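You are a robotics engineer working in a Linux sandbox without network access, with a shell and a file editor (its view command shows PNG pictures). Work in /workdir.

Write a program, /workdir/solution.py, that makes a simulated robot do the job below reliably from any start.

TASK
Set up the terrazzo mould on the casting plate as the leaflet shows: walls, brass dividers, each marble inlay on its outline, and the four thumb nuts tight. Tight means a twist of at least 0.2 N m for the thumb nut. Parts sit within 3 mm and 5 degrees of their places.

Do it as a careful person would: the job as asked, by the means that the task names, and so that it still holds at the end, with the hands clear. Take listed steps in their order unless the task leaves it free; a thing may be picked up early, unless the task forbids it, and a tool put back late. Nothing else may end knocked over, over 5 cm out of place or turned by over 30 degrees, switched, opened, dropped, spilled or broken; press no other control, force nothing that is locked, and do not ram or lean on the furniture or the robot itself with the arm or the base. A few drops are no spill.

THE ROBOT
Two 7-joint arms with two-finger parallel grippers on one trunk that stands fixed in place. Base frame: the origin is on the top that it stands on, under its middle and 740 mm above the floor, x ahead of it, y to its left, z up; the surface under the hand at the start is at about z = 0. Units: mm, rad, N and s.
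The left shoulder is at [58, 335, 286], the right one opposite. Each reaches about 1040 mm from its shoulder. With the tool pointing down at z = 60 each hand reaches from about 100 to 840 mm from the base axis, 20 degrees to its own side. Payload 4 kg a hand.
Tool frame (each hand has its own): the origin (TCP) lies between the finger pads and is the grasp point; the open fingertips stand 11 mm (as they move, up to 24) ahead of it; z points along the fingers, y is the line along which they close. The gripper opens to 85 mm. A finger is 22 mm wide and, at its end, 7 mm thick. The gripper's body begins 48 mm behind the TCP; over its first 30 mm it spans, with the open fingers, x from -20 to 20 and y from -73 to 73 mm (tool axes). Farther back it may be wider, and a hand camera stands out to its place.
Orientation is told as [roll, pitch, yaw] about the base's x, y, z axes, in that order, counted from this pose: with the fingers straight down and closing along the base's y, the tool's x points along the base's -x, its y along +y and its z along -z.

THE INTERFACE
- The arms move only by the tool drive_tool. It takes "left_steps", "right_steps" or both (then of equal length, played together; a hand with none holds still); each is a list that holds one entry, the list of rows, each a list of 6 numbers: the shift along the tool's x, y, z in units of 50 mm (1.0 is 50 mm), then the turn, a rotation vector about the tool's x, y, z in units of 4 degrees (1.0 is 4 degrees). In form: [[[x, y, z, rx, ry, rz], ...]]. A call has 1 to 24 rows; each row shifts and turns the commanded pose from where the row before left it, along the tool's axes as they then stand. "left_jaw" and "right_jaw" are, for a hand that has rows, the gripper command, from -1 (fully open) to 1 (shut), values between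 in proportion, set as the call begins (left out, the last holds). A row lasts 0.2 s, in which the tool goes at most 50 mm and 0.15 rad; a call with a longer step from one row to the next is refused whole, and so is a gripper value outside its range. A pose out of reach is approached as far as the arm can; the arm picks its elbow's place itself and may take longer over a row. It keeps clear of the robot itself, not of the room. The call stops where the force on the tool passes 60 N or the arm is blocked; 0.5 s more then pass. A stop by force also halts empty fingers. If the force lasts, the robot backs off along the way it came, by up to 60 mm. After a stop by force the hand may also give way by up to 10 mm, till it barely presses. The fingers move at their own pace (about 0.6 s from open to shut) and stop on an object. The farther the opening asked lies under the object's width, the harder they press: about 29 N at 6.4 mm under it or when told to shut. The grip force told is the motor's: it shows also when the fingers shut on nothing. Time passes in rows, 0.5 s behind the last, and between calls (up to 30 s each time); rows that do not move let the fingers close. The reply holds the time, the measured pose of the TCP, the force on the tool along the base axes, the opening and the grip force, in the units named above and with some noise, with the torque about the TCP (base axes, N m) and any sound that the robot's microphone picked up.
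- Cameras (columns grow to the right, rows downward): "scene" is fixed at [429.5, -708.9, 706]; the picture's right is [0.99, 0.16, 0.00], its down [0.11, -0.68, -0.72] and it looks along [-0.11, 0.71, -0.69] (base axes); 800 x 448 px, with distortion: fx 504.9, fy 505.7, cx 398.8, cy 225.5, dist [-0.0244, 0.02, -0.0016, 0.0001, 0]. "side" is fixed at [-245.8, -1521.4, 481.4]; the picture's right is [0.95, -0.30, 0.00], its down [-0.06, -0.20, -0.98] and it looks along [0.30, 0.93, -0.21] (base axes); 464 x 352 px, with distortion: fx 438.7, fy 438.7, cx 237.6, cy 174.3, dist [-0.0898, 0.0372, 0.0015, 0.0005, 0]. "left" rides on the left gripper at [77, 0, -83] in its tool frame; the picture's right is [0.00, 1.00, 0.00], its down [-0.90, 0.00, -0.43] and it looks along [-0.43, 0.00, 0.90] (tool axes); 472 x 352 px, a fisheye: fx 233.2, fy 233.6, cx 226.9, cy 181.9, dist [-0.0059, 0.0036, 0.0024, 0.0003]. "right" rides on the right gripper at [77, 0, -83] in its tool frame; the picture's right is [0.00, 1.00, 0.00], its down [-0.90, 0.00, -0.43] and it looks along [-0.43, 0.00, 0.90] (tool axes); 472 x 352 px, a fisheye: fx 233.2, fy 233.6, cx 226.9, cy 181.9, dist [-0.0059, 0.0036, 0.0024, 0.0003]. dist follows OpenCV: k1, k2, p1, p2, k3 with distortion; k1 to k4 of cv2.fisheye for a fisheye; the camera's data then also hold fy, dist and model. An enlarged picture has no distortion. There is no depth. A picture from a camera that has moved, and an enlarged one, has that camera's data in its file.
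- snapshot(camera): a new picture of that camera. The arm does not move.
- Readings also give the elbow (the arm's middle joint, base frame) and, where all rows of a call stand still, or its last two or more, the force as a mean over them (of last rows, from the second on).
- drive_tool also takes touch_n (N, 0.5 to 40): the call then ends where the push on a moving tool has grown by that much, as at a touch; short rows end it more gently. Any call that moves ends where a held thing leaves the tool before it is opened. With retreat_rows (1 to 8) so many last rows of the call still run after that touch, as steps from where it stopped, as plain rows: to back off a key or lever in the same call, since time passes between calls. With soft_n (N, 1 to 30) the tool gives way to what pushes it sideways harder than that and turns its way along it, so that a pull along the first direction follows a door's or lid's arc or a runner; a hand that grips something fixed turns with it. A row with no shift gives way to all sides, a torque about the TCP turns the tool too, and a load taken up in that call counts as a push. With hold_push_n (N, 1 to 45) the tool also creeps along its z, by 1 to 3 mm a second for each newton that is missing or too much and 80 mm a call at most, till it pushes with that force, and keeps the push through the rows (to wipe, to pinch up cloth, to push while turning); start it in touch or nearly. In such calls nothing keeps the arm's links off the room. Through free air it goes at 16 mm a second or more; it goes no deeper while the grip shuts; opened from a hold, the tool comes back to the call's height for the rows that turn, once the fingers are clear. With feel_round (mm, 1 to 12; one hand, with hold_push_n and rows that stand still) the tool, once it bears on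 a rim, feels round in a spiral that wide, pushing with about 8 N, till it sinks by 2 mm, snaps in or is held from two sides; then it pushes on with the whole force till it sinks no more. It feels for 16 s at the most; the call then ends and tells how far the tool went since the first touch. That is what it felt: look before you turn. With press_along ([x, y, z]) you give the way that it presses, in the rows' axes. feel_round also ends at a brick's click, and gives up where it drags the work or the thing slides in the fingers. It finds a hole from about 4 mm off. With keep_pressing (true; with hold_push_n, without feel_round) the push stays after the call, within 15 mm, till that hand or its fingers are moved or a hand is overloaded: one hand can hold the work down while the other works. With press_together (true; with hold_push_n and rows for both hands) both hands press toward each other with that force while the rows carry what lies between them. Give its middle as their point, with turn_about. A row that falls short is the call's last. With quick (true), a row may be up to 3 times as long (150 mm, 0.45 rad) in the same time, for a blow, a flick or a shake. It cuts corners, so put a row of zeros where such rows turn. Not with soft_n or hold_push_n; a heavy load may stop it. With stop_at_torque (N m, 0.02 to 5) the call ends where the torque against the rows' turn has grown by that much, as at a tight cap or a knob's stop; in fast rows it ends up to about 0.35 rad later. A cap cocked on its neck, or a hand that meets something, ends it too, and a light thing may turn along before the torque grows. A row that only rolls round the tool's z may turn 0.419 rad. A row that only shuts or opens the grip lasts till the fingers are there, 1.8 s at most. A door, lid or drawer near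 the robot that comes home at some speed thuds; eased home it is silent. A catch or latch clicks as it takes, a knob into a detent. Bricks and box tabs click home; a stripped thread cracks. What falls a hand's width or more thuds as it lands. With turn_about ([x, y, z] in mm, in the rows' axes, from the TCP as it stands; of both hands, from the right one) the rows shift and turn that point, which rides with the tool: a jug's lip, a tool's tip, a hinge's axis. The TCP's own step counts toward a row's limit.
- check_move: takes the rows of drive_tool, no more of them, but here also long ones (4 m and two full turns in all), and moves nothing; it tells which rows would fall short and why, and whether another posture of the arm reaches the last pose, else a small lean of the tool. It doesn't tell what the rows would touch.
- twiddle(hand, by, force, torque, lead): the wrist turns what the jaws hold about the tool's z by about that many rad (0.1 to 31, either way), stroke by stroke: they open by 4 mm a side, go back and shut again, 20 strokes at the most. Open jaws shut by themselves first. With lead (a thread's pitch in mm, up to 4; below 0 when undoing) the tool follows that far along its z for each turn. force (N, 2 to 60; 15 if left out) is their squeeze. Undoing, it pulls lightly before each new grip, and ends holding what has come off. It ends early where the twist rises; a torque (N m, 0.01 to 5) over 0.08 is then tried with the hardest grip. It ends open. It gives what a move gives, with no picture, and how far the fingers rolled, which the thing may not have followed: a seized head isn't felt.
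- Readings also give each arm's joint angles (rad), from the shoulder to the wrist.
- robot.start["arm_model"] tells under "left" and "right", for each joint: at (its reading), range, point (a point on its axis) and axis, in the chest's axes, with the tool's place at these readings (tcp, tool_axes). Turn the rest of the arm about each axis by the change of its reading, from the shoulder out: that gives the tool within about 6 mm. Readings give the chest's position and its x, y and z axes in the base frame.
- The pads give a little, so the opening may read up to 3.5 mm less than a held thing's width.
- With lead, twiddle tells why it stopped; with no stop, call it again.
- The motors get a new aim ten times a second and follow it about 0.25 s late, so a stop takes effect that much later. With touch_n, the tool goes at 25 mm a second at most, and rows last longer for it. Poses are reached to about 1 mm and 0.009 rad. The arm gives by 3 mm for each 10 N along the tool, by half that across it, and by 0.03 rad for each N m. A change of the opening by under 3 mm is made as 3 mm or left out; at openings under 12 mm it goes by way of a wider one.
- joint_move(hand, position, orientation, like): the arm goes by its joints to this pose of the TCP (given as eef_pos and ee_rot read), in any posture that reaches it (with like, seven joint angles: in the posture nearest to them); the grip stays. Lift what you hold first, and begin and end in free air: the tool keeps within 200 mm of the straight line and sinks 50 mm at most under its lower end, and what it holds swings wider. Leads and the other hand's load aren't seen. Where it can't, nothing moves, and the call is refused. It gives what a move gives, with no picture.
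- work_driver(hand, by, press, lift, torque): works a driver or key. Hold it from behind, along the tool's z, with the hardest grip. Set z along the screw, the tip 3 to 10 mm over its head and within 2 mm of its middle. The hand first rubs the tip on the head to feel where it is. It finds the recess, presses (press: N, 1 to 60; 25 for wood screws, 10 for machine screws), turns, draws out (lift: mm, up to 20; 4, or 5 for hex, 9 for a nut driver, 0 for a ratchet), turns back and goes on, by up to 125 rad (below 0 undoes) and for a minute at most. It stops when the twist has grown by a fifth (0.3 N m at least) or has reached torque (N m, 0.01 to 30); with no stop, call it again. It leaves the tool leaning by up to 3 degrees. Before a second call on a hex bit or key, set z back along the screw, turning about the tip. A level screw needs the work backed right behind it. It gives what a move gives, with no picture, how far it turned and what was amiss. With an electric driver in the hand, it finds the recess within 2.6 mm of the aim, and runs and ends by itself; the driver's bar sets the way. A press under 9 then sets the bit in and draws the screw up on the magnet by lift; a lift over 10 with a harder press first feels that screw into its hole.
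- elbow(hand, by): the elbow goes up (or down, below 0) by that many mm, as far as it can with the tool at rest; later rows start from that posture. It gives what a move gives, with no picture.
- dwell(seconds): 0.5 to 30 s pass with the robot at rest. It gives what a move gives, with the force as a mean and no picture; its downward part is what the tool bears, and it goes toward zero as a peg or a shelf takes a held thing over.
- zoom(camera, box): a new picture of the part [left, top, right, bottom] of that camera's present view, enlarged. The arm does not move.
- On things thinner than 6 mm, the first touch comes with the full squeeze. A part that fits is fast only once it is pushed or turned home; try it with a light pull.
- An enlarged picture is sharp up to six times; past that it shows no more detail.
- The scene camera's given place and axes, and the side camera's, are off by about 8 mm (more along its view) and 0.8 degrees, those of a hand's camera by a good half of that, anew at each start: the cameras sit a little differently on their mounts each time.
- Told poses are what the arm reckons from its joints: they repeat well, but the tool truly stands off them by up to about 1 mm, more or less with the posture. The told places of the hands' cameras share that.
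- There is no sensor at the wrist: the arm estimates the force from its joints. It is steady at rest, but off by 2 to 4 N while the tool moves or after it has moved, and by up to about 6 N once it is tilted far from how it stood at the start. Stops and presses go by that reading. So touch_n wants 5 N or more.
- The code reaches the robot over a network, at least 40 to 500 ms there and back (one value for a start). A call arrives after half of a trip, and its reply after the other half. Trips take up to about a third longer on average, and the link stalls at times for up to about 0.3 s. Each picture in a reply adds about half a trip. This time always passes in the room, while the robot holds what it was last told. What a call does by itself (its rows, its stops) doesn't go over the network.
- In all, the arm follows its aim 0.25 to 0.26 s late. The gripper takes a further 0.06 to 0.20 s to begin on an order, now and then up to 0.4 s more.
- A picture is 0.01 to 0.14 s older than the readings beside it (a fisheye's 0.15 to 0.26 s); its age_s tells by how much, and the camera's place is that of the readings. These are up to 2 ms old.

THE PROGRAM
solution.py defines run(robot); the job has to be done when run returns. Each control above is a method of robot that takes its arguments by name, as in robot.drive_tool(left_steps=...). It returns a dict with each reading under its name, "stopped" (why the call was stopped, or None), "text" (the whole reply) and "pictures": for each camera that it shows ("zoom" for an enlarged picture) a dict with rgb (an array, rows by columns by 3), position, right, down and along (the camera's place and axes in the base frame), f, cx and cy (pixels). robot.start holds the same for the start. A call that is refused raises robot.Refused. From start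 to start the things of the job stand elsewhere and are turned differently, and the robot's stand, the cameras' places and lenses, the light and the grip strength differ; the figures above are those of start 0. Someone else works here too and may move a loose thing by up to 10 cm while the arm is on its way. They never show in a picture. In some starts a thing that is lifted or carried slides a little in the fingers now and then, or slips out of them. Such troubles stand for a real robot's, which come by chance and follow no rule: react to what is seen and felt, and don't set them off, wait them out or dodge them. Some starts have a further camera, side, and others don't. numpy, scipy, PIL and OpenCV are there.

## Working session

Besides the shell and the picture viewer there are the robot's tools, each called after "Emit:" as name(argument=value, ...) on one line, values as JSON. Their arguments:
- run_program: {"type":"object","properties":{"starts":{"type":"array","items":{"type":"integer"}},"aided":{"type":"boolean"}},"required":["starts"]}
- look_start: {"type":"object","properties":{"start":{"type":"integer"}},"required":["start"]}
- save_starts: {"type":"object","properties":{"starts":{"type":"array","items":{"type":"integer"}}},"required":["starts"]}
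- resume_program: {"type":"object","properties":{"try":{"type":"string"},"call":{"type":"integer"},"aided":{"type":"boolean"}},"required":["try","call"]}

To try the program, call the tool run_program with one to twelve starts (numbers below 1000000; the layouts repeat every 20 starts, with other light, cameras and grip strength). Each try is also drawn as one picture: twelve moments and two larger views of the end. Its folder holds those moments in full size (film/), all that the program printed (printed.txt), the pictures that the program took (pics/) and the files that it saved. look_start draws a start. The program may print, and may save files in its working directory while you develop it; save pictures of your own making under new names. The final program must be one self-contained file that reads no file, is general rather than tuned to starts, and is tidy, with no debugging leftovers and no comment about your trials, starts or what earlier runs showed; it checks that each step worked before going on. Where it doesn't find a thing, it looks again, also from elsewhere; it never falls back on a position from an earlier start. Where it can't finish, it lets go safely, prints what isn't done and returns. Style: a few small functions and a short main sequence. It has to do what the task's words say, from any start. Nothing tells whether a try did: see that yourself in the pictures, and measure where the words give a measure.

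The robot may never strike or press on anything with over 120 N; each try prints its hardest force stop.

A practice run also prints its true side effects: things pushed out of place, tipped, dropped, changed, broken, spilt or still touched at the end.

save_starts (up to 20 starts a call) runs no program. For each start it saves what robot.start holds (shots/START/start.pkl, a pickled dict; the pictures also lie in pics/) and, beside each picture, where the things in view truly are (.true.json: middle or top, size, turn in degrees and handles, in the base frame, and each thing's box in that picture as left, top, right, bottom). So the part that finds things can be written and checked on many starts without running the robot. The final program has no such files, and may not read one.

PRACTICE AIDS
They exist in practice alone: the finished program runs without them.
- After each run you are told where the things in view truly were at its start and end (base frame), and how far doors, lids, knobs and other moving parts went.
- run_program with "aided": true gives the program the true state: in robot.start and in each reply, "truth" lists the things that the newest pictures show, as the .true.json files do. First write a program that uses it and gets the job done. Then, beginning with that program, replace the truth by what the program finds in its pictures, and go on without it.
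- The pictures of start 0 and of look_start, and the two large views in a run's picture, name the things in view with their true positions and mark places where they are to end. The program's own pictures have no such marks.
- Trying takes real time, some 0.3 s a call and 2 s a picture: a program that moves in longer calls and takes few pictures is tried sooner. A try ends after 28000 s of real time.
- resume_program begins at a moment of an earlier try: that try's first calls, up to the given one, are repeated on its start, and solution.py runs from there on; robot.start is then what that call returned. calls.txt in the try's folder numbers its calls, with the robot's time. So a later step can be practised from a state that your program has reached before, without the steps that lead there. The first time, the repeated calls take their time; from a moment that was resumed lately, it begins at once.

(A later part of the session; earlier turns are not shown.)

```bash
cd /workdir; sed -n 1,260p runs/039_start119/log.txt | cut -c1-260
```

```text
  !! slipped call 84
  free_hands
     #85 l 5  t175 [264.6, -51.0, 115.1] F [-1.1, 0.8, -0.9] g 0.0 J 1.1 0.5 0.1 1.8 -0.1 0.8 -2.6    
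 LOOK_FOR side wall [264.0, -50.2, 75.0]
  look_closer [264. -50.  75.] 216.5
     #86 l 24  t180 [264.5, -50.9, 199.0] F [-0.9, 1.5, -0.5] g 0.0 J 0.6 0.5 -0.7 1.7 0.4 1.1 0.0    
     #87 l 7  t182 [264.2, -51.2, 216.5] F [-1.1, 0.6, -0.5] g 0.0 J 0.5 0.6 -0.9 1.7 0.5 1.2 0.6    
     #88 l 1 {'left_jaw': -1.0} t184 [264.2, -51.2, 216.5] F [-1.0, 0.7, -0.4] g 85.3 J 0.5 0.6 -0.9 1.7 0.5 1.2 0.6    
     #91 l 19  t188 [264.9, -50.2, 216.2] F [-1.2, 1.3, -0.4] g 85.3 J 0.8 0.4 -0.4 1.7 0.2 1.1 -1.2    
     #92 l 1 {'left_jaw': -1.0} t189 [264.9, -50.2, 216.1] F [-1.3, 1.3, -0.3] g 85.3 J 0.8 0.4 -0.4 1.7 0.2 1.1 -1.2    
     #95 l 24  t195 [264.5, -50.2, 216.2] F [-1.5, 1.9, 0.3] g 85.3 J 0.4 0.7 -1.2 1.7 0.6 1.2 1.4    
     #96 l 6  t196 [264.7, -49.7, 216.2] F [-1.1, 1.1, 0.9] g 85.3 J 0.3 0.7 -1.3 1.7 0.7 1.3 1.8    
     #97 l 1 {'left_jaw': -1.0} t197 [264.7, -49.8, 216.3] F [-1.1, 1.0, 0.9] g 85.3 J 0.3 0.7 -1.3 1.7 0.7 1.3 1.8    
  checked [89, 90, 93, 94, 98, 99] 
  found side wall [89, 90, 93, 94, 98, 99] [('side wall', 0.55, [264, -51, 21, 0, -3, -90], '')] next [('side wall/1', 0.49, [263, 4, 15, 0, 0, 90]), ('side wall/1', 0.49, [263, -49, 15, 0, 0, -90])]
PUT side wall [0.0, -70.0] call 99 real 68
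  PRESS_HOME [264.5, -51.3, 20.6, -0.0, -2.6, -90.0]
  DOUBT ('side wall', 0.55, [264, -51, 21, 0, -3, -90], '')
     #100 l 24  t233 [387.5, 471.6, 280.4] F [-0.1, -0.5, 0.7] g 85.3 J -1.0 0.2 -0.7 1.8 0.1 1.2 0.8    
     #101 l 18  t237 [113.8, 630.5, 320.6] F [1.7, 2.7, -0.3] g 85.3 J -1.5 0.0 -0.1 1.8 -0.0 1.3 -0.2    
     #102 l 1 {'left_jaw': 1.0} t239 [113.8, 630.5, 320.6] F [1.7, 2.5, -0.1] g 0.0 J -1.5 0.0 -0.1 1.8 0.0 1.3 -0.2    
     #103 l 24  t245 [494.8, 211.0, 183.6] F [-2.2, 0.3, 0.6] g 0.0 J -0.2 0.6 -0.8 1.7 0.5 1.1 -0.2    
     #104 l 15  t248 [264.8, -156.1, 106.9] F [-0.3, 1.8, 0.3] g 0.0 J 0.7 0.9 -0.9 1.5 0.7 1.1 -0.2    
     #105 l 2  t250 [265.8, -157.8, 90.4] F [-2.1, 1.2, 1.6] g 0.0 J 0.7 0.9 -0.9 1.5 0.8 1.1 -0.2    
     #106 l 2  t251 [264.5, -158.0, 85.6] F [-2.5, 1.0, 1.6] g 0.0 J 0.7 0.9 -0.9 1.5 0.8 1.1 -0.2    
    settled [-0.4, -0.1, 0.2, 0.1, 0.1, 0.1]
     #107 l 19 {'touch_n': 21.0} t256 [264.5, -158.0, 66.5] F [-2.2, 6.7, 15.0] g 0.0 J 0.7 1.0 -0.8 1.5 0.8 1.0 -0.2    
     #108 l 10  t258 [264.7, -158.2, 110.9] F [0.4, 0.8, -1.4] g 0.0 J 0.7 0.9 -0.9 1.5 0.8 1.1 -0.2    
  !! the side wall is caught in its place call 108
  free_hands
 LOOK_FOR side wall [264.5, -51.3, 20.6]
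  look_closer [265. -51.  21.] 216.5
     #109 l 7  t260 [264.4, -51.5, 216.7] F [-1.3, 1.1, -0.9] g 0.0 J 0.4 0.7 -1.2 1.7 0.7 1.3 0.4    
     #110 l 1 {'left_jaw': -1.0} t262 [264.3, -51.6, 216.5] F [-1.3, 1.0, -1.0] g 85.3 J 0.4 0.7 -1.2 1.7 0.7 1.3 0.4    
     #113 l 24  t268 [244.8, 601.0, 301.2] F [-1.1, 0.7, 1.6] g 85.3 J -1.5 0.1 -0.5 1.8 0.0 1.3 -0.0    
     #114 l 7  t270 [112.2, 630.7, 318.9] F [0.5, 0.9, 0.0] g 85.3 J -1.7 0.0 -0.2 1.8 -0.0 1.3 -0.2    
     #115 l 24  t276 [386.5, 81.8, 232.7] F [-1.5, 1.9, 0.2] g 85.3 J 0.0 0.5 -0.9 1.7 0.4 1.2 -1.3    
     #116 l 7  t278 [263.0, -50.3, 215.5] F [-1.5, 1.0, -0.5] g 85.3 J 0.5 0.6 -1.0 1.7 0.5 1.2 -1.5    
     #117 l 1 {'left_jaw': -1.0} t280 [263.4, -50.9, 215.5] F [-1.7, 1.7, -0.7] g 85.3 J 0.5 0.6 -0.9 1.7 0.5 1.2 -1.5    
     #120 l 24  t286 [263.3, -51.0, 216.0] F [-1.5, 0.2, 0.7] g 85.3 J 0.3 1.0 -1.7 1.7 1.0 1.6 1.1    
     #121 l 6  t287 [263.4, -51.0, 215.5] F [-2.9, 0.8, 1.0] g 85.3 J 0.3 1.1 -1.8 1.7 1.1 1.7 1.5    
     #122 l 1 {'left_jaw': -1.0} t288 [263.4, -51.0, 215.6] F [-2.9, 0.8, 0.9] g 85.3 J 0.3 1.1 -1.8 1.7 1.1 1.7 1.5    
  checked [111, 112, 118, 119, 123, 124] 
  found side wall [111, 112, 118, 119, 123, 124] [('side wall', 0.55, [265, -51, 12, 0, 0, -90], '')] next [('side wall', 0.48, [264, -52, 15, 0, 0, -90]), ('side wall/1', 0.48, [263, -50, 15, 0, 0, -90])]
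PUT side wall [0.0, -70.0] call 124 real 193
  PRESS_HOME [264.7, -50.8, 12.4, -0.0, 0.2, -90.0]
  DOUBT ('side wall', 0.55, [265, -51, 12, 0, 0, -90], '')
     #125 l 24  t324 [386.8, 471.3, 281.5] F [0.4, -0.2, 0.2] g 85.3 J -1.4 0.8 -1.7 1.8 0.8 1.5 0.0    
     #126 l 18  t328 [111.1, 628.9, 322.5] F [1.1, 1.7, 0.1] g 85.3 J -2.6 0.5 -1.8 1.8 0.5 1.5 -0.8    
  UNWIND
     #127 l joint_move0 {'position': [111.1, 628.9, 322.5], 'orientation': [-0.004, 0.003, -1.569], 'like': [-1.3972934340714214, 0.0, 0.0, 1.791, 0.0, 1.478, -0.1753052195308719]} t334 [111.6, 628.5, 322.4] F [-0.2, 0.3, -1.0] g 85.3 J -1.5 -0.0 -0.1 1.8 0.0 
     #128 l 1 {'left_jaw': 1.0} t335 [111.7, 628.5, 322.3] F [-0.2, 0.2, -0.9] g 0.0 J -1.5 -0.0 -0.1 1.8 0.0 1.3 -0.2    
     #129 l 24  t340 [285.5, 77.8, 103.7] F [-0.1, 2.4, 0.8] g 0.0 J 0.2 0.6 -0.9 2.1 0.7 0.8 -0.1    
     #130 l 3  t341 [262.2, 56.9, 94.3] F [-0.2, 2.1, 0.5] g 0.0 J 0.3 0.6 -0.9 2.1 0.7 0.7 -0.1    
     #131 l 2  t342 [264.8, 56.4, 77.4] F [-1.5, 0.9, 2.8] g 0.0 J 0.3 0.6 -0.8 2.1 0.8 0.7 -0.1    
     #132 l 2  t343 [264.8, 55.9, 73.9] F [-1.3, 1.8, 2.8] g 0.0 J 0.3 0.7 -0.9 2.1 0.8 0.7 -0.2    
     #133 l 2  t344 [264.5, 56.1, 72.7] F [-1.4, 1.6, 2.4] g 0.0 J 0.3 0.7 -0.8 2.2 0.8 0.7 -0.2    
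    settled [-0.2, -0.1, -0.1, -0.1, -0.1, -0.2]
     #134 l 11 {'touch_n': 21.0} t347 [265.1, 56.2, 66.8] F [-1.4, 2.2, 1.6] g 0.0 J 0.3 0.7 -0.8 2.2 0.8 0.7 -0.2   STOP in row 11 (left hand): touch 
     #135 l 8  t349 [264.2, 56.3, 104.6] F [-1.9, 0.3, -1.5] g 0.0 J 0.3 0.6 -0.9 2.1 0.7 0.8 -0.1    
  !! the side wall is caught in its place call 135
  free_hands
     #136 l 3  t351 [264.2, 56.0, 114.7] F [-2.8, 0.1, -0.3] g 0.0 J 0.2 0.6 -1.0 2.1 0.7 0.8 -0.1    
 LOOK_FOR side wall [264.7, -50.8, 12.4]
  look_closer [265. -51.  12.] 216.5
     #137 l 7  t353 [264.7, -50.9, 216.6] F [-2.1, 2.8, -0.1] g 0.0 J 0.4 0.7 -1.2 1.7 0.6 1.3 0.4    
     #138 l 1 {'left_jaw': -1.0} t354 [264.7, -50.8, 216.5] F [-2.2, 2.8, -0.1] g 85.3 J 0.4 0.7 -1.2 1.7 0.6 1.3 0.4    
     #141 l 19  t359 [265.2, -51.3, 216.6] F [-1.4, 0.3, 1.5] g 85.3 J 0.7 0.5 -0.6 1.7 0.3 1.1 -1.3    
     #142 l 1 {'left_jaw': -1.0} t360 [265.2, -51.3, 216.5] F [-1.4, 0.3, 1.5] g 85.3 J 0.7 0.5 -0.6 1.7 0.3 1.1 -1.3    
     #145 l 24  t365 [265.1, -50.7, 216.7] F [-1.0, 1.9, -0.8] g 85.3 J 0.3 0.8 -1.4 1.7 0.8 1.4 1.2    
     #146 l 6  t367 [265.2, -50.4, 216.5] F [-0.5, 0.2, 0.9] g 85.3 J 0.3 0.9 -1.5 1.7 0.9 1.5 1.7    
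     #147 l 1 {'left_jaw': -1.0} t368 [265.2, -50.4, 216.6] F [-0.6, 0.2, 0.8] g 85.3 J 0.3 0.9 -1.5 1.7 0.9 1.5 1.7    
  checked [139, 140, 143, 144, 148, 149] 
  found side wall [139, 140, 143, 144, 148, 149] [] next [('side wall', 0.55, [264, -51, 12, 0, 0, -90]), ('side wall/1', 0.47, [263, -50, 15, 0, 0, -90])]
  look_closer [265. -51.  12.] 290
     #150 l 24  t403 [384.8, 472.8, 279.1] F [0.0, 0.4, 0.6] g 85.3 J -1.3 0.4 -1.2 1.8 0.4 1.3 0.5    
     #151 l 18  t408 [109.4, 629.0, 321.7] F [1.0, 0.4, 0.5] g 85.3 J -2.0 0.0 -0.6 1.8 0.0 1.3 -0.2    
     #152 l 24  t413 [384.7, 80.2, 294.8] F [0.2, 2.1, 0.6] g 85.3 J -0.2 0.6 -1.3 1.6 0.6 1.4 0.2    
     #153 l 7  t415 [262.8, -51.5, 288.8] F [-0.6, 1.1, 0.6] g 85.3 J 0.3 0.7 -1.4 1.5 0.7 1.5 0.4    
     #154 l 1 {'left_jaw': -1.0} t416 [263.0, -51.3, 288.9] F [-0.5, 1.1, 0.6] g 85.3 J 0.3 0.7 -1.4 1.5 0.7 1.5 0.4    
     #157 l 24  t421 [241.7, 600.0, 314.5] F [0.4, 1.5, 1.0] g 85.3 J -1.8 0.1 -0.9 1.8 0.1 1.3 -0.1    
     #158 l 7  t423 [109.7, 628.7, 318.9] F [1.0, 2.1, 1.2] g 85.3 J -2.1 0.0 -0.6 1.8 0.0 1.3 -0.2    
     #159 l 24  t429 [387.6, 83.2, 294.6] F [-0.1, 1.8, 0.8] g 85.3 J -0.1 0.5 -1.1 1.6 0.4 1.4 -1.4    
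     #160 l 7  t431 [266.7, -49.9, 290.4] F [-1.1, 1.0, 1.1] g 85.3 J 0.4 0.5 -1.1 1.5 0.5 1.4 -1.5    
     #161 l 1 {'left_jaw': -1.0} t432 [266.7, -49.9, 290.3] F [-1.1, 0.9, 1.2] g 85.3 J 0.4 0.5 -1.1 1.5 0.5 1.4 -1.5    
     #164 l 24  t437 [264.5, -51.3, 289.9] F [-2.1, 1.4, 0.8] g 85.3 J 0.3 0.9 -1.7 1.5 0.9 1.7 1.1    
     #165 l 6  t439 [264.3, -51.1, 290.4] F [-1.4, 1.0, -0.3] g 85.3 J 0.3 1.0 -1.8 1.5 1.0 1.8 1.6    
     #166 l 1 {'left_jaw': -1.0} t440 [264.2, -51.1, 290.4] F [-1.3, 0.9, -0.2] g 85.3 J 0.3 1.0 -1.8 1.5 1.0 1.8 1.6    
  checked [155, 156, 162, 163, 167, 168] 
  found side wall [155, 156, 162, 163, 167, 168] [('side wall/1', 0.64, [263, -55, 15, 0, 0, -90], '')] next [('side wall/1', 0.66, [263, -52, 15, 0, 0, 90]), ('side wall/1', 0.56, [262, 24, 15, 0, 0, 90])]
PUT side wall [0.0, -70.0] call 168 real 412
  approach
  DOUBT ('side wall/1', 0.64, [263, -55, 15, 0, 0, -90], '')
  !! there is no way to take the side wall call 168
  !! the fingers can't get at the side wall call 168
  free_hands
 LOOK_FOR side wall [262.8, -55.2, 15.0]
  look_closer [263. -55.  15.] 216.5
     #169 l 24  t476 [385.9, 472.0, 307.5] F [-0.1, -0.9, 0.5] g 85.3 J -1.4 0.6 -1.7 1.7 0.6 1.5 0.2    
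     #170 l 18  t480 [111.2, 630.6, 318.9] F [-0.5, 1.1, 1.6] g 85.3 J -2.7 0.3 -1.6 1.8 0.4 1.4 -0.6    
  UNWIND
     #171 l joint_move0 {'position': [111.2, 630.6, 318.9], 'orientation': [-0.005, -0.002, -1.574], 'like': [-1.3978023507054127, 0.0, 0.0, 1.792, 0.0, 1.391, -0.16978530287229715]} t485 [111.3, 630.4, 319.2] F [-2.0, 0.2, -0.8] g 85.3 J -1.6 0.0 -0.2 1.8 0.0
     #172 l 24  t490 [388.8, 78.6, 231.8] F [-1.3, 0.7, 0.7] g 85.3 J -0.1 0.6 -1.1 1.7 0.5 1.2 0.3    
     #173 l 7  t492 [265.0, -53.6, 213.2] F [-0.2, 1.4, 0.4] g 85.3 J 0.4 0.7 -1.2 1.7 0.7 1.3 0.4    
     #174 l 1 {'left_jaw': -1.0} t493 [265.2, -53.5, 213.3] F [-0.1, 1.4, 0.3] g 85.3 J 0.4 0.7 -1.2 1.7 0.7 1.3 0.4    
     #177 l 19  t498 [262.8, -55.1, 216.7] F [-0.7, 0.8, -0.2] g 85.3 J 0.7 0.5 -0.6 1.7 0.3 1.1 -1.4    
     #178 l 1 {'left_jaw': -1.0} t499 [262.8, -55.1, 216.6] F [-0.5, 0.7, -0.3] g 85.3 J 0.7 0.5 -0.6 1.7 0.3 1.1 -1.4    
     #181 l 24  t504 [262.7, -55.0, 216.7] F [-1.4, 1.5, 0.4] g 85.3 J 0.3 0.8 -1.4 1.6 0.8 1.4 1.2    
     #182 l 6  t506 [262.9, -55.3, 216.4] F [-0.3, 1.0, 0.8] g 85.3 J 0.3 0.9 -1.5 1.7 0.9 1.5 1.7    
     #183 l 1 {'left_jaw': -1.0} t507 [263.0, -55.3, 216.5] F [-0.3, 0.9, 0.8] g 85.3 J 0.3 0.9 -1.5 1.7 0.9 1.5 1.7    
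  checked [175, 176, 179, 180, 184, 185] 
  found side wall [175, 176, 179, 180, 184, 185] [] next [('side wall', 0.54, [265, -51, 12, 0, 0, -90]), ('side wall/1', 0.53, [263, -47, 15, 0, 0, 90])]
  look_closer [263. -55.  15.] 290
     #186 l 24  t543 [386.5, 472.6, 279.3] F [-1.9, 0.3, -0.1] g 85.3 J -1.3 0.4 -1.2 1.8 0.4 1.3 0.5    
     #187 l 18  t547 [110.5, 629.9, 322.9] F [0.1, -0.5, 1.3] g 85.3 J -2.0 0.0 -0.6 1.8 0.0 1.3 -0.2    
     #188 l 24  t552 [385.7, 76.9, 294.9] F [-0.9, 1.3, 0.7] g 85.3 J -0.1 0.6 -1.3 1.6 0.6 1.5 0.2    
     #189 l 7  t554 [261.7, -55.4, 289.9] F [-0.2, 2.7, 0.5] g 85.3 J 0.3 0.7 -1.4 1.5 0.7 1.5 0.4    
     #190 l 1 {'left_jaw': -1.0} t555 [261.8, -55.3, 290.0] F [-0.2, 2.7, 0.4] g 85.3 J 0.3 0.7 -1.4 1.5 0.7 1.5 0.4    
     #193 l 24  t561 [241.5, 599.5, 316.1] F [0.5, 0.1, 0.2] g 85.3 J -1.8 0.1 -0.9 1.8 0.1 1.3 -0.1    
     #194 l 7  t563 [109.5, 628.8, 321.5] F [-0.4, 1.9, 0.5] g 85.3 J -2.1 0.0 -0.6 1.8 0.0 1.3 -0.2    
     #195 l 24  t568 [385.5, 78.0, 291.2] F [-0.7, 1.7, -0.7] g 85.3 J -0.1 0.5 -1.1 1.6 0.4 1.4 -1.4    
     #196 l 7  t570 [261.5, -54.3, 286.4] F [0.6, 2.1, 1.1] g 85.3 J 0.4 0.6 -1.1 1.5 0.5 1.4 -1.6    
     #197 l 1 {'left_jaw': -1.0} t571 [261.7, -54.3, 286.6] F [0.6, 2.0, 1.2] g 85.3 J 0.4 0.6 -1.1 1.5 0.5 1.4 -1.6    
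     #200 l 24  t577 [261.9, -54.9, 288.6] F [-2.5, 0.6, 0.7] g 85.3 J 0.3 0.9 -1.7 1.5 0.9 1.7 1.1    
     #201 l 6  t579 [261.7, -55.3, 289.9] F [-3.1, 0.7, -0.3] g 85.3 J 0.3 0.9 -1.7 1.5 0.9 1.7 1.6    
     #202 l 1 {'left_jaw': -1.0} t579 [261.7, -55.3, 289.8] F [-3.1, 0.8, -0.2] g 85.3 J 0.3 0.9 -1.7 1.5 0.9 1.7 1.6    
  checked [191, 192, 198, 199, 203, 204] 
  found side wall [191, 192, 198, 199, 203, 204] [] next [('side wall/1', 0.66, [262, -52, 15, 0, 0, 90]), ('side wall/1', 0.57, [262, -52, 15, 0, 0, -90])]
     #205 l 24  t615 [387.3, 471.5, 309.7] F [0.2, 0.3, 1.3] g 85.3 J -1.4 0.6 -1.6 1.7 0.6 1.5 0.2    
     #206 l 18  t619 [110.4, 629.8, 322.3] F [-0.1, 0.7, 1.1] g 85.3 J -2.7 0.3 -1.6 1.8 0.3 1.4 -0.5    
  UNWIND
     #207 l joint_move0 {'position': [110.4, 629.8, 322.3], 'orientation': [-0.001, 0.002, -1.567], 'like': [-1.403268339649122, 0.0, 0.0, 1.787, 0.0, 1.368, -0.17132531394108805]} t624 [110.5, 630.0, 322.2] F [-1.2, 1.0, 0.9] g 85.3 J -1.6 0.0 -0.2 1.8 0.0 1.
     #208 l 22  t629 [331.9, 110.4, 320.3] F [-0.4, 2.6, 0.4] g 85.3 J -0.2 0.2 -1.1 1.7 0.2 1.3 -1.2    
     #209 l 1 {'left_jaw': -1.0} t630 [332.0, 110.6, 320.4] F [-0.4, 2.5, 0.4] g 85.3 J -0.2 0.2 -1.1 1.7 0.2 1.3 -1.2    
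     #212 l 12  t633 [559.6, 330.3, 320.1] F [-1.0, -0.6, 0.3] g 85.3 J -0.5 0.6 -0.9 1.2 0.5 1.6 -0.7    
     #213 l 1 {'left_jaw': -1.0} t634 [559.5, 330.1, 320.2] F [-1.1, -0.6, 0.4] g 85.3 J -0.5 0.6 -0.9 1.2 0.5 1.6 -0.7    
     #216 l 13  t637 [330.4, 559.7, 320.1] F [-1.4, 1.6, 1.0] g 85.3 J -1.6 0.3 -1.1 1.7 0.2 1.4 0.1    
     #217 l 1 {'left_jaw': -1.0} t638 [330.4, 559.6, 320.2] F [-1.4, 1.5, 1.0] g 85.3 J -1.6 0.3 -1.1 1.7 0.2 1.4 0.1    
     #220 l 20  t643 [478.1, 60.0, 320.9] F [-1.4, 1.5, 1.4] g 85.3 J 0.1 0.6 -0.9 1.2 0.5 1.5 -1.2    
     #221 l 1 {'left_jaw': -1.0} t644 [478.0, 60.1, 320.9] F [-1.4, 1.4, 1.4] g 85.3 J 0.1 0.6 -0.9 1.2 0.5 1.5 -1.2    
  found side wall [210, 211, 214, 215, 218, 219, 222, 223] [('side wall/1', 0.76, [264, -53, 15, 0, 0, -90], '')] next [('side wall', 0.83, [267, -53, 15, 0, 0, -90]), ('side wall', 0.62, [267, -53, 15, 0, 0, 90])]
PUT side wall [0.0, -70.0] call 223 real 677
  approach
  DOUBT ('side wall/1', 0.76, [264, -53, 15, 0, 0, -90], '')
  !! there is no way to take the side wall call 223
  !! the fingers can't get at the side wall call 223
  free_hands
 LOOK_FOR side wall [264.0, -52.6, 15.0]
  look_closer [264. -53.  15.] 216.5
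     #224 l 21  t676 [263.7, -53.2, 216.8] F [0.6, 0.9, 0.5] g 85.3 J 0.3 0.8 -1.4 1.7 0.9 1.4 0.2    
     #225 l 1 {'left_jaw': -1.0} t677 [263.9, -53.2, 216.9] F [0.5, 0.9, 0.5] g 85.3 J 0.3 0.8 -1.4 1.7 0.9 1.4 0.2    
     #228 l 24  t683 [243.3, 601.1, 302.4] F [-0.8, 1.7, 0.0] g 85.3 J -2.1 0.4 -1.5 1.8 0.4 1.3 -0.4    
     #229 l 7  t685 [111.4, 629.8, 320.6] F [-0.5, 0.5, 1.0] g 85.3 J -2.7 0.2 -1.6 1.8 0.2 1.4 -0.5    
  UNWIND
     #230 l joint_move0 {'position': [111.4, 629.8, 320.6], 'orientation': [-0.002, -0.002, -1.569], 'like': [-1.3997221509592417, 0.0, 0.0, 1.791, 0.0, 1.354, -0.17286850262921835]} t689 [111.1, 630.1, 320.7] F [-2.4, -0.7, -0.5] g 85.3 J -1.8 0.0 -0.4 1.8 0.
     #231 l 24  t695 [386.1, 78.8, 236.5] F [-1.7, 2.4, -0.9] g 85.3 J -0.0 0.5 -1.0 1.7 0.4 1.2 -1.3    
     #232 l 7  t697 [263.0, -53.8, 219.2] F [-0.3, 1.5, -0.1] g 85.3 J 0.5 0.6 -1.0 1.7 0.5 1.2 -1.6    
     #233 l 1 {'left_jaw': -1.0} t698 [263.3, -53.6, 219.2] F [-0.3, 1.5, 0.0] g 85.3 J 0.5 0.6 -1.0 1.7 0.5 1.2 -1.6    
     #236 l 24  t703 [263.6, -53.1, 216.9] F [-0.8, 0.7, -0.5] g 85.3 J 0.3 1.0 -1.7 1.7 1.0 1.6 1.1    
     #237 l 6  t705 [263.6, -53.5, 216.8] F [-0.7, 2.1, 0.5] g 85.3 J 0.3 1.1 -1.8 1.7 1.1 1.7 1.5    
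     #238 l 1 {'left_jaw': -1.0} t706 [263.6, -53.5, 216.8] F [-0.7, 2.1, 0.5] g 85.3 J 0.3 1.1 -1.8 1.7 1.1 1.7 1.5    
  checked [226, 227, 234, 235, 239, 240] 
  found side wall [226, 227, 234, 235, 239, 240] [] next [('side wall', 0.56, [264, -50, 12, 0, 0, -90]), ('side wall', 0.55, [263, -51, 15, 0, 0, -90])]
  look_closer [264. -53.  15.] 290
     #241 l 24  t742 [387.2, 472.6, 278.7] F [0.5, 0.0, 0.1] g 85.3 J -1.4 0.8 -1.7 1.8 0.8 1.5 0.0    
     #242 l 18  t746 [110.4, 631.2, 319.2] F [0.5, 1.9, 0.3] g 85.3 J -2.6 0.5 -1.8 1.8 0.5 1.5 -0.8    
  UNWIND
     #243 l joint_move0 {'position': [110.4, 631.2, 319.2], 'orientation': [-0.002, -0.003, -1.573], 'like': [-1.4038755825355855, 0.0, 0.0, 1.789, 0.0, 1.485, -0.16471407105095776]} t751 [110.7, 631.0, 318.7] F [-2.0, -0.3, 0.0] g 85.3 J -1.5 0.0 -0.1 1.8 0.0
     #244 l 24  t757 [385.9, 79.0, 294.3] F [-1.3, 1.9, 0.2] g 85.3 J -0.1 0.5 -1.1 1.6 0.4 1.4 0.4    
     #245 l 7  t759 [262.6, -52.7, 288.8] F [-0.1, 2.1, 0.9] g 85.3 J 0.4 0.6 -1.2 1.5 0.5 1.4 0.5    
     #246 l 1 {'left_jaw': -1.0} t760 [262.7, -52.6, 288.8] F [-0.2, 1.7, 0.6] g 85.3 J 0.4 0.6 -1.2 1.5 0.5 1.4 0.5    
     #249 l 19  t764 [264.6, -53.0, 290.8] F [-1.3, 1.7, 0.6] g 85.3 J 0.7 0.4 -0.6 1.5 0.2 1.3 -1.3    
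     #250 l 1 {'left_jaw': -1.0} t765 [264.6, -53.0, 290.6] F [-1.3, 1.7, 0.7] g 85.3 J 0.7 0.4 -0.6 1.5 0.2 1.3 -1.3    
     #253 l 24  t771 [264.0, -52.7, 290.8] F [-0.9, 0.9, 0.4] g 85.3 J 0.3 0.7 -1.4 1.5 0.7 1.5 1.3    
     #254 l 6  t772 [264.8, -52.3, 290.4] F [-1.6, 0.5, 0.8] g 85.3 J 0.3 0.8 -1.5 1.5 0.8 1.6 1.8    
     #255 l 1 {'left_jaw': -1.0} t773 [264.9, -52.2, 290.6] F [-1.6, 0.4, 0.9] g 85.3 J 0.3 0.8 -1.5 1.5 0.8 1.6 1.8    
  checked [247, 248, 251, 252, 256, 257] 
  DOUBT ('short divider', 1.0, [334, -398, 6, 0, 0, 2], '')
  found side wall [247, 248, 251, 252, 256, 257] [('side wall', 0.61, [264, -50, 10, 0, 0, -90], '')] next [('side wall/1', 0.69, [262, -52, 15, 0, 0, 90]), ('side wall/1', 0.59, [263, -52, 15, 0, 0, -90])]
  found short divider [247, 248, 251, 252, 256, 257] [] next [('short divider', 0.48, [333, -315, 15, 0, 0, -180]), ('short divider', 0.43, [334, -355, 15, 0, 0, 180])]
PUT side wall [0.0, -70.0] call 257 real 901
  PRESS_HOME [263.9, -49.9, 9.8, -0.5, 0.0, -89.9]
  DOUBT ('side wall', 0.61, [264, -50, 10, 0, 0, -90], '')
     #258 l 24  t809 [384.3, 471.8, 308.1] F [-0.8, 0.1, 0.7] g 85.3 J -1.3 0.3 -1.2 1.7 0.3 1.3 0.6    
     #259 l 18  t813 [107.5, 628.0, 318.9] F [-0.5, 1.4, 0.9] g 85.3 J -1.9 0.0 -0.5 1.8 0.0 1.3 -0.2    
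     #260 l 1 {'left_jaw': 1.0} t814 [107.6, 628.0, 318.7] F [-0.5, 1.3, 0.9] g 0.0 J -1.9 0.0 -0.5 1.8 0.0 1.3 -0.2    
     #261 l 24  t820 [285.0, 78.4, 99.1] F [-1.2, 1.7, -0.4] g 0.0 J 0.1 0.7 -1.1 2.1 0.9 0.8 -0.3    
     #262 l 3  t821 [261.5, 57.5, 90.6] F [-2.0, 1.9, 1.1] g 0.0 J 0.2 0.7 -1.1 2.1 0.9 0.8 -0.3    
     #263 l 2  t822 [263.6, 57.8, 73.6] F [-2.0, -0.3, 1.8] g 0.0 J 0.2 0.8 -1.0 2.2 0.9 0.8 -0.3    
     #264 l 2  t823 [263.7, 56.8, 70.6] F [-2.9, 0.1, 1.5] g 0.0 J 0.2 0.8 -1.0 2.2 1.0 0.8 -0.3    
     #265 l 2  t824 [263.9, 56.8, 70.7] F [-2.8, 0.1, 1.6] g 0.0 J 0.2 0.8 -1.0 2.2 1.0 0.8 -0.3    
     #266 l 2  t825 [263.9, 56.7, 69.6] F [-2.6, 0.2, 1.8] g 0.0 J 0.2 0.8 -1.0 2.2 1.0 0.8 -0.3    
    settled [-0.5, 0.0, -0.2, 0.2, -0.1, -0.1]
     #267 l 9 {'touch_n': 21.0} t828 [264.6, 56.8, 66.9] F [-1.6, 0.6, 1.9] g 0.0 J 0.2 0.8 -1.0 2.2 1.0 0.8 -0.3   STOP in row 9 (left hand): touch 
     #268 l 7  t830 [263.1, 57.2, 101.2] F [-0.9, 1.4, -0.2] g 0.0 J 0.2 0.7 -1.1 2.1 0.9 0.9 -0.2    
  !! the side wall is caught in its place call 268
  free_hands
     #269 l 4  t831 [263.0, 57.7, 115.2] F [-1.6, 0.0, 0.9] g 0.0 J 0.2 0.7 -1.1 2.1 0.8 0.9 -0.2    
 LOOK_FOR side wall [263.9, -49.9, 9.8]
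  look_closer [264. -50.  10.] 216.5
     #270 l 7  t833 [264.3, -50.1, 216.3] F [-1.7, 0.9, 0.3] g 0.0 J 0.3 0.8 -1.3 1.7 0.7 1.3 0.3    
     #271 l 1 {'left_jaw': -1.0} t834 [264.4, -50.1, 216.5] F [-1.7, 1.0, 0.3] g 85.3 J 0.3 0.8 -1.3 1.7 0.7 1.3 0.3    
     #274 l 24  t840 [241.6, 600.3, 302.5] F [-1.1, -1.6, -0.8] g 85.3 J -1.8 0.1 -0.9 1.8 0.1 1.3 -0.1    
     #275 l 7  t842 [108.9, 629.0, 320.1] F [-0.3, 0.3, 0.1] g 85.3 J -2.0 0.0 -0.6 1.8 0.0 1.3 -0.2    
     #276 l 24  t848 [385.1, 82.5, 233.4] F [-0.9, 2.3, 1.3] g 85.3 J -0.1 0.5 -1.1 1.7 0.5 1.2 -1.4    
     #277 l 7  t850 [263.7, -49.1, 215.1] F [-0.7, 2.2, 0.9] g 85.3 J 0.4 0.6 -1.1 1.7 0.6 1.2 -1.6    
     #278 l 1 {'left_jaw': -1.0} t850 [263.8, -49.0, 215.3] F [-0.7, 2.2, 0.7] g 85.3 J 0.4 0.6 -1.1 1.7 0.6 1.2 -1.6    
     #281 l 24  t856 [263.5, -49.3, 216.0] F [-2.6, 1.4, -0.2] g 85.3 J 0.3 1.1 -1.7 1.7 1.1 1.7 1.0    
     #282 l 6  t858 [263.5, -49.2, 215.4] F [-0.6, 0.4, 1.5] g 85.3 J 0.3 1.1 -1.8 1.7 1.1 1.7 1.5    
     #283 l 1 {'left_jaw': -1.0} t859 [263.5, -49.2, 215.5] F [-0.7, 0.5, 1.5] g 85.3 J 0.3 1.1 -1.8 1.7 1.1 1.7 1.5    
  checked [272, 273, 279, 280, 284, 285] 
  found side wall [272, 273, 279, 280, 284, 285] [] next [('side wall/1', 0.56, [263, -51, 15, 0, 0, -90]), ('side wall/1', 0.55, [263, -53, 15, 0, 0, 90])]
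  found short divider [272, 273, 279, 280, 284, 285] [('short divider', 0.52, [274, -111, 48, -84, 0, 90], '')] next [('short divider', 0.51, [365, -274, 15, 0, 0, 0]), ('short divider/0', 0.42, [264, 78, 38, -2, 0, 90])]
  look_closer [264. -50.  10.] 290
     #286 l 24  t894 [386.0, 471.7, 281.3] F [-0.7, -0.6, 0.7] g 85.3 J -1.4 0.8 -1.8 1.8 0.8 1.6 -0.0    
     #287 l 18  t898 [111.3, 629.2, 321.7] F [0.2, 0.6, 1.0] g 85.3 J -2.6 0.6 -1.8 1.8 0.6 1.5 -0.9    
  UNWIND
     #288 l joint_move0 {'position': [111.3, 629.2, 321.7], 'orientation': [0.009, 0.0, -1.574], 'like': [-1.4104455307320476, 0.0, 0.0, 1.791, 0.0, 1.522, -0.1571471228577456]} t904 [111.6, 628.9, 321.3] F [-1.6, -0.3, -0.4] g 85.3 J -1.5 0.0 -0.1 1.8 -0.0 1.
     #289 l 24  t909 [386.9, 82.6, 294.5] F [-0.8, 2.3, -0.2] g 85.3 J -0.1 0.5 -1.1 1.6 0.4 1.4 0.4    
     #290 l 7  t911 [265.8, -49.0, 289.2] F [-0.7, 2.7, 0.5] g 85.3 J 0.4 0.6 -1.2 1.5 0.5 1.4 0.5    
     #291 l 1 {'left_jaw': -1.0} t912 [265.9, -48.8, 289.3] F [-0.7, 2.6, 0.5] g 85.3 J 0.4 0.6 -1.2 1.5 0.5 1.4 0.5    
     #294 l 19  t917 [264.3, -50.3, 289.2] F [-1.9, 1.3, 0.4] g 85.3 J 0.6 0.4 -0.6 1.5 0.2 1.3 -1.3    
     #295 l 1 {'left_jaw': -1.0} t918 [264.4, -50.3, 289.1] F [-1.9, 1.2, 0.5] g 85.3 J 0.6 0.4 -0.6 1.5 0.2 1.3 -1.3    
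     #298 l 24  t923 [264.8, -50.0, 288.7] F [-0.3, 0.5, -0.2] g 85.3 J 0.3 0.7 -1.4 1.5 0.7 1.5 1.4    
     #299 l 6  t925 [264.5, -50.1, 288.9] F [-1.6, 1.8, 1.1] g 85.3 J 0.3 0.8 -1.5 1.5 0.8 1.6 1.8    
     #300 l 1 {'left_jaw': -1.0} t926 [264.5, -50.1, 289.0] F [-1.6, 1.8, 0.9] g 85.3 J 0.3 0.8 -1.5 1.5 0.8 1.6 1.8    
  checked [292, 293, 296, 297, 301, 302] 
  found side wall [292, 293, 296, 297, 301, 302] [] next [('side wall', 0.6, [263, -50, 11, -1, -1, -90]), ('side wall/1', 0.56, [495, -21, 15, 0, 0, 92])]
     #303 l 24  t962 [388.0, 471.6, 310.2] F [-0.2, -0.1, 1.4] g 85.3 J -1.3 0.3 -1.2 1.7 0.3 1.3 0.6    
     #304 l 18  t966 [114.2, 631.0, 322.7] F [-0.8, 0.9, 1.3] g 85.3 J -1.9 0.0 -0.5 1.8 0.0 1.3 -0.2    
     #305 l 22  t971 [327.9, 110.2, 319.4] F [0.1, 1.4, 0.4] g 85.3 J -0.3 0.3 -1.2 1.7 0.3 1.4 -1.3    
     #306 l 1 {'left_jaw': -1.0} t972 [327.8, 110.2, 319.4] F [0.1, 1.4, 0.4] g 85.3 J -0.3 0.3 -1.2 1.7 0.3 1.4 -1.3    
     #309 l 22  t977 [109.3, 629.0, 321.8] F [-0.9, 0.0, 0.5] g 85.3 J -1.9 0.0 -0.5 1.8 0.0 1.3 -0.2    
     #310 l 22  t982 [559.8, 329.7, 318.8] F [-2.6, 0.8, 0.3] g 85.3 J -0.5 0.6 -1.0 1.2 0.5 1.6 -0.7    
     #311 l 1 {'left_jaw': -1.0} t983 [559.7, 330.0, 319.0] F [-2.6, 0.8, 0.2] g 85.3 J -0.5 0.6 -1.0 1.2 0.5 1.6 -0.7    
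     #314 l 13  t986 [328.8, 558.9, 319.3] F [-1.4, 0.6, -0.2] g 85.3 J -1.6 0.3 -1.2 1.7 0.3 1.4 0.1    
     #315 l 1 {'left_jaw': -1.0} t987 [328.9, 558.9, 319.2] F [-1.4, 0.6, -0.3] g 85.3 J -1.6 0.3 -1.2 1.7 0.3 1.4 0.1    
     #318 l 12  t990 [109.9, 630.0, 318.9] F [0.2, 1.5, 0.1] g 85.3 J -2.2 0.0 -0.8 1.8 0.0 1.3 -0.2    
     #319 l 24  t996 [508.3, 165.1, 318.8] F [-1.5, 2.3, -0.1] g 85.3 J -0.2 0.6 -1.1 1.3 0.5 1.6 -1.2    
     #320 l 5  t997 [479.2, 59.3, 319.1] F [-2.1, 1.8, 0.6] g 85.3 J 0.1 0.7 -1.1 1.2 0.6 1.6 -1.3    
     #321 l 1 {'left_jaw': -1.0} t998 [479.3, 59.4, 319.1] F [-2.2, 1.7, 0.6] g 85.3 J 0.1 0.7 -1.1 1.2 0.6 1.6 -1.3    
  found side wall [307, 308, 312, 313, 316, 317, 322, 323] [('side wall/1', 0.52, [263, 34, 15, 0, 0, -90], '')] next [('side wall', 0.52, [267, -53, 15, 0, 0, -90]), ('side wall/1', 0.48, [264, -52, 15, 0, 0, -90])]
PUT side wall [0.0, -70.0] call 323 real 1235
  approach
  DOUBT ('side wall/1', 0.52, [263, 34, 15, 0, 0, -90], '')
  !! there is no way to take the side wall call 323
  !! the fingers can't get at the side wall call 323
  free_hands
 LOOK_FOR side wall [263.4, 33.8, 15.0]
  look_closer [263.  34.  15.] 216.5
     #324 l 21  t1033 [263.8, 34.0, 217.2] F [0.1, 1.7, 0.7] g 85.3 J 0.1 0.9 -1.7 1.9 0.9 1.4 0.2    
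     #325 l 1 {'left_jaw': -1.0} t1034 [263.9, 33.9, 217.3] F [0.1, 1.6, 0.9] g 85.3 J 0.1 0.9 -1.7 1.9 0.9 1.4 0.2    
     #328 l 24  t1040 [228.5, 593.8, 302.7] F [-0.7, -0.1, 0.6] g 85.3 J -2.1 0.6 -1.8 1.8 0.6 1.5 -0.7    
     #329 l 7  t1042 [109.0, 629.9, 320.2] F [0.2, 0.1, 0.1] g 85.3 J -2.6 0.6 -1.9 1.8 0.6 1.6 -0.9    
  UNWIND
     #330 l joint_move0 {'position': [109.0, 629.9, 320.2], 'orientation': [-0.003, 0.0, -1.565], 'like': [-1.4062020109305289, 0.0, 0.0, 1.794, 0.0, 1.552, -0.1703906426592644]} t1047 [109.0, 629.7, 320.3] F [-2.9, 0.6, -0.4] g 85.3 J -1.6 0.0 -0.2 1.8 0.0 1.
     #331 l 24  t1052 [265.1, 34.5, 215.3] F [-0.7, 2.2, 1.6] g 85.3 J 0.2 0.4 -1.0 1.9 0.4 1.1 -1.4    
     #332 l 1  t1053 [264.9, 34.4, 215.2] F [-0.8, 2.2, 1.5] g 85.3 J 0.2 0.4 -1.0 1.9 0.4 1.1 -1.4    
     #333 l 1 {'left_jaw': -1.0} t1054 [264.9, 34.4, 215.1] F [-0.8, 2.1, 1.4] g 85.3 J 0.2 0.4 -1.0 1.9 0.4 1.1 -1.4    
     #336 l 24  t1060 [263.4, 33.6, 218.2] F [-1.5, 1.1, 0.5] g 85.3 J 0.1 1.0 -1.8 1.9 0.9 1.5 1.1    
```

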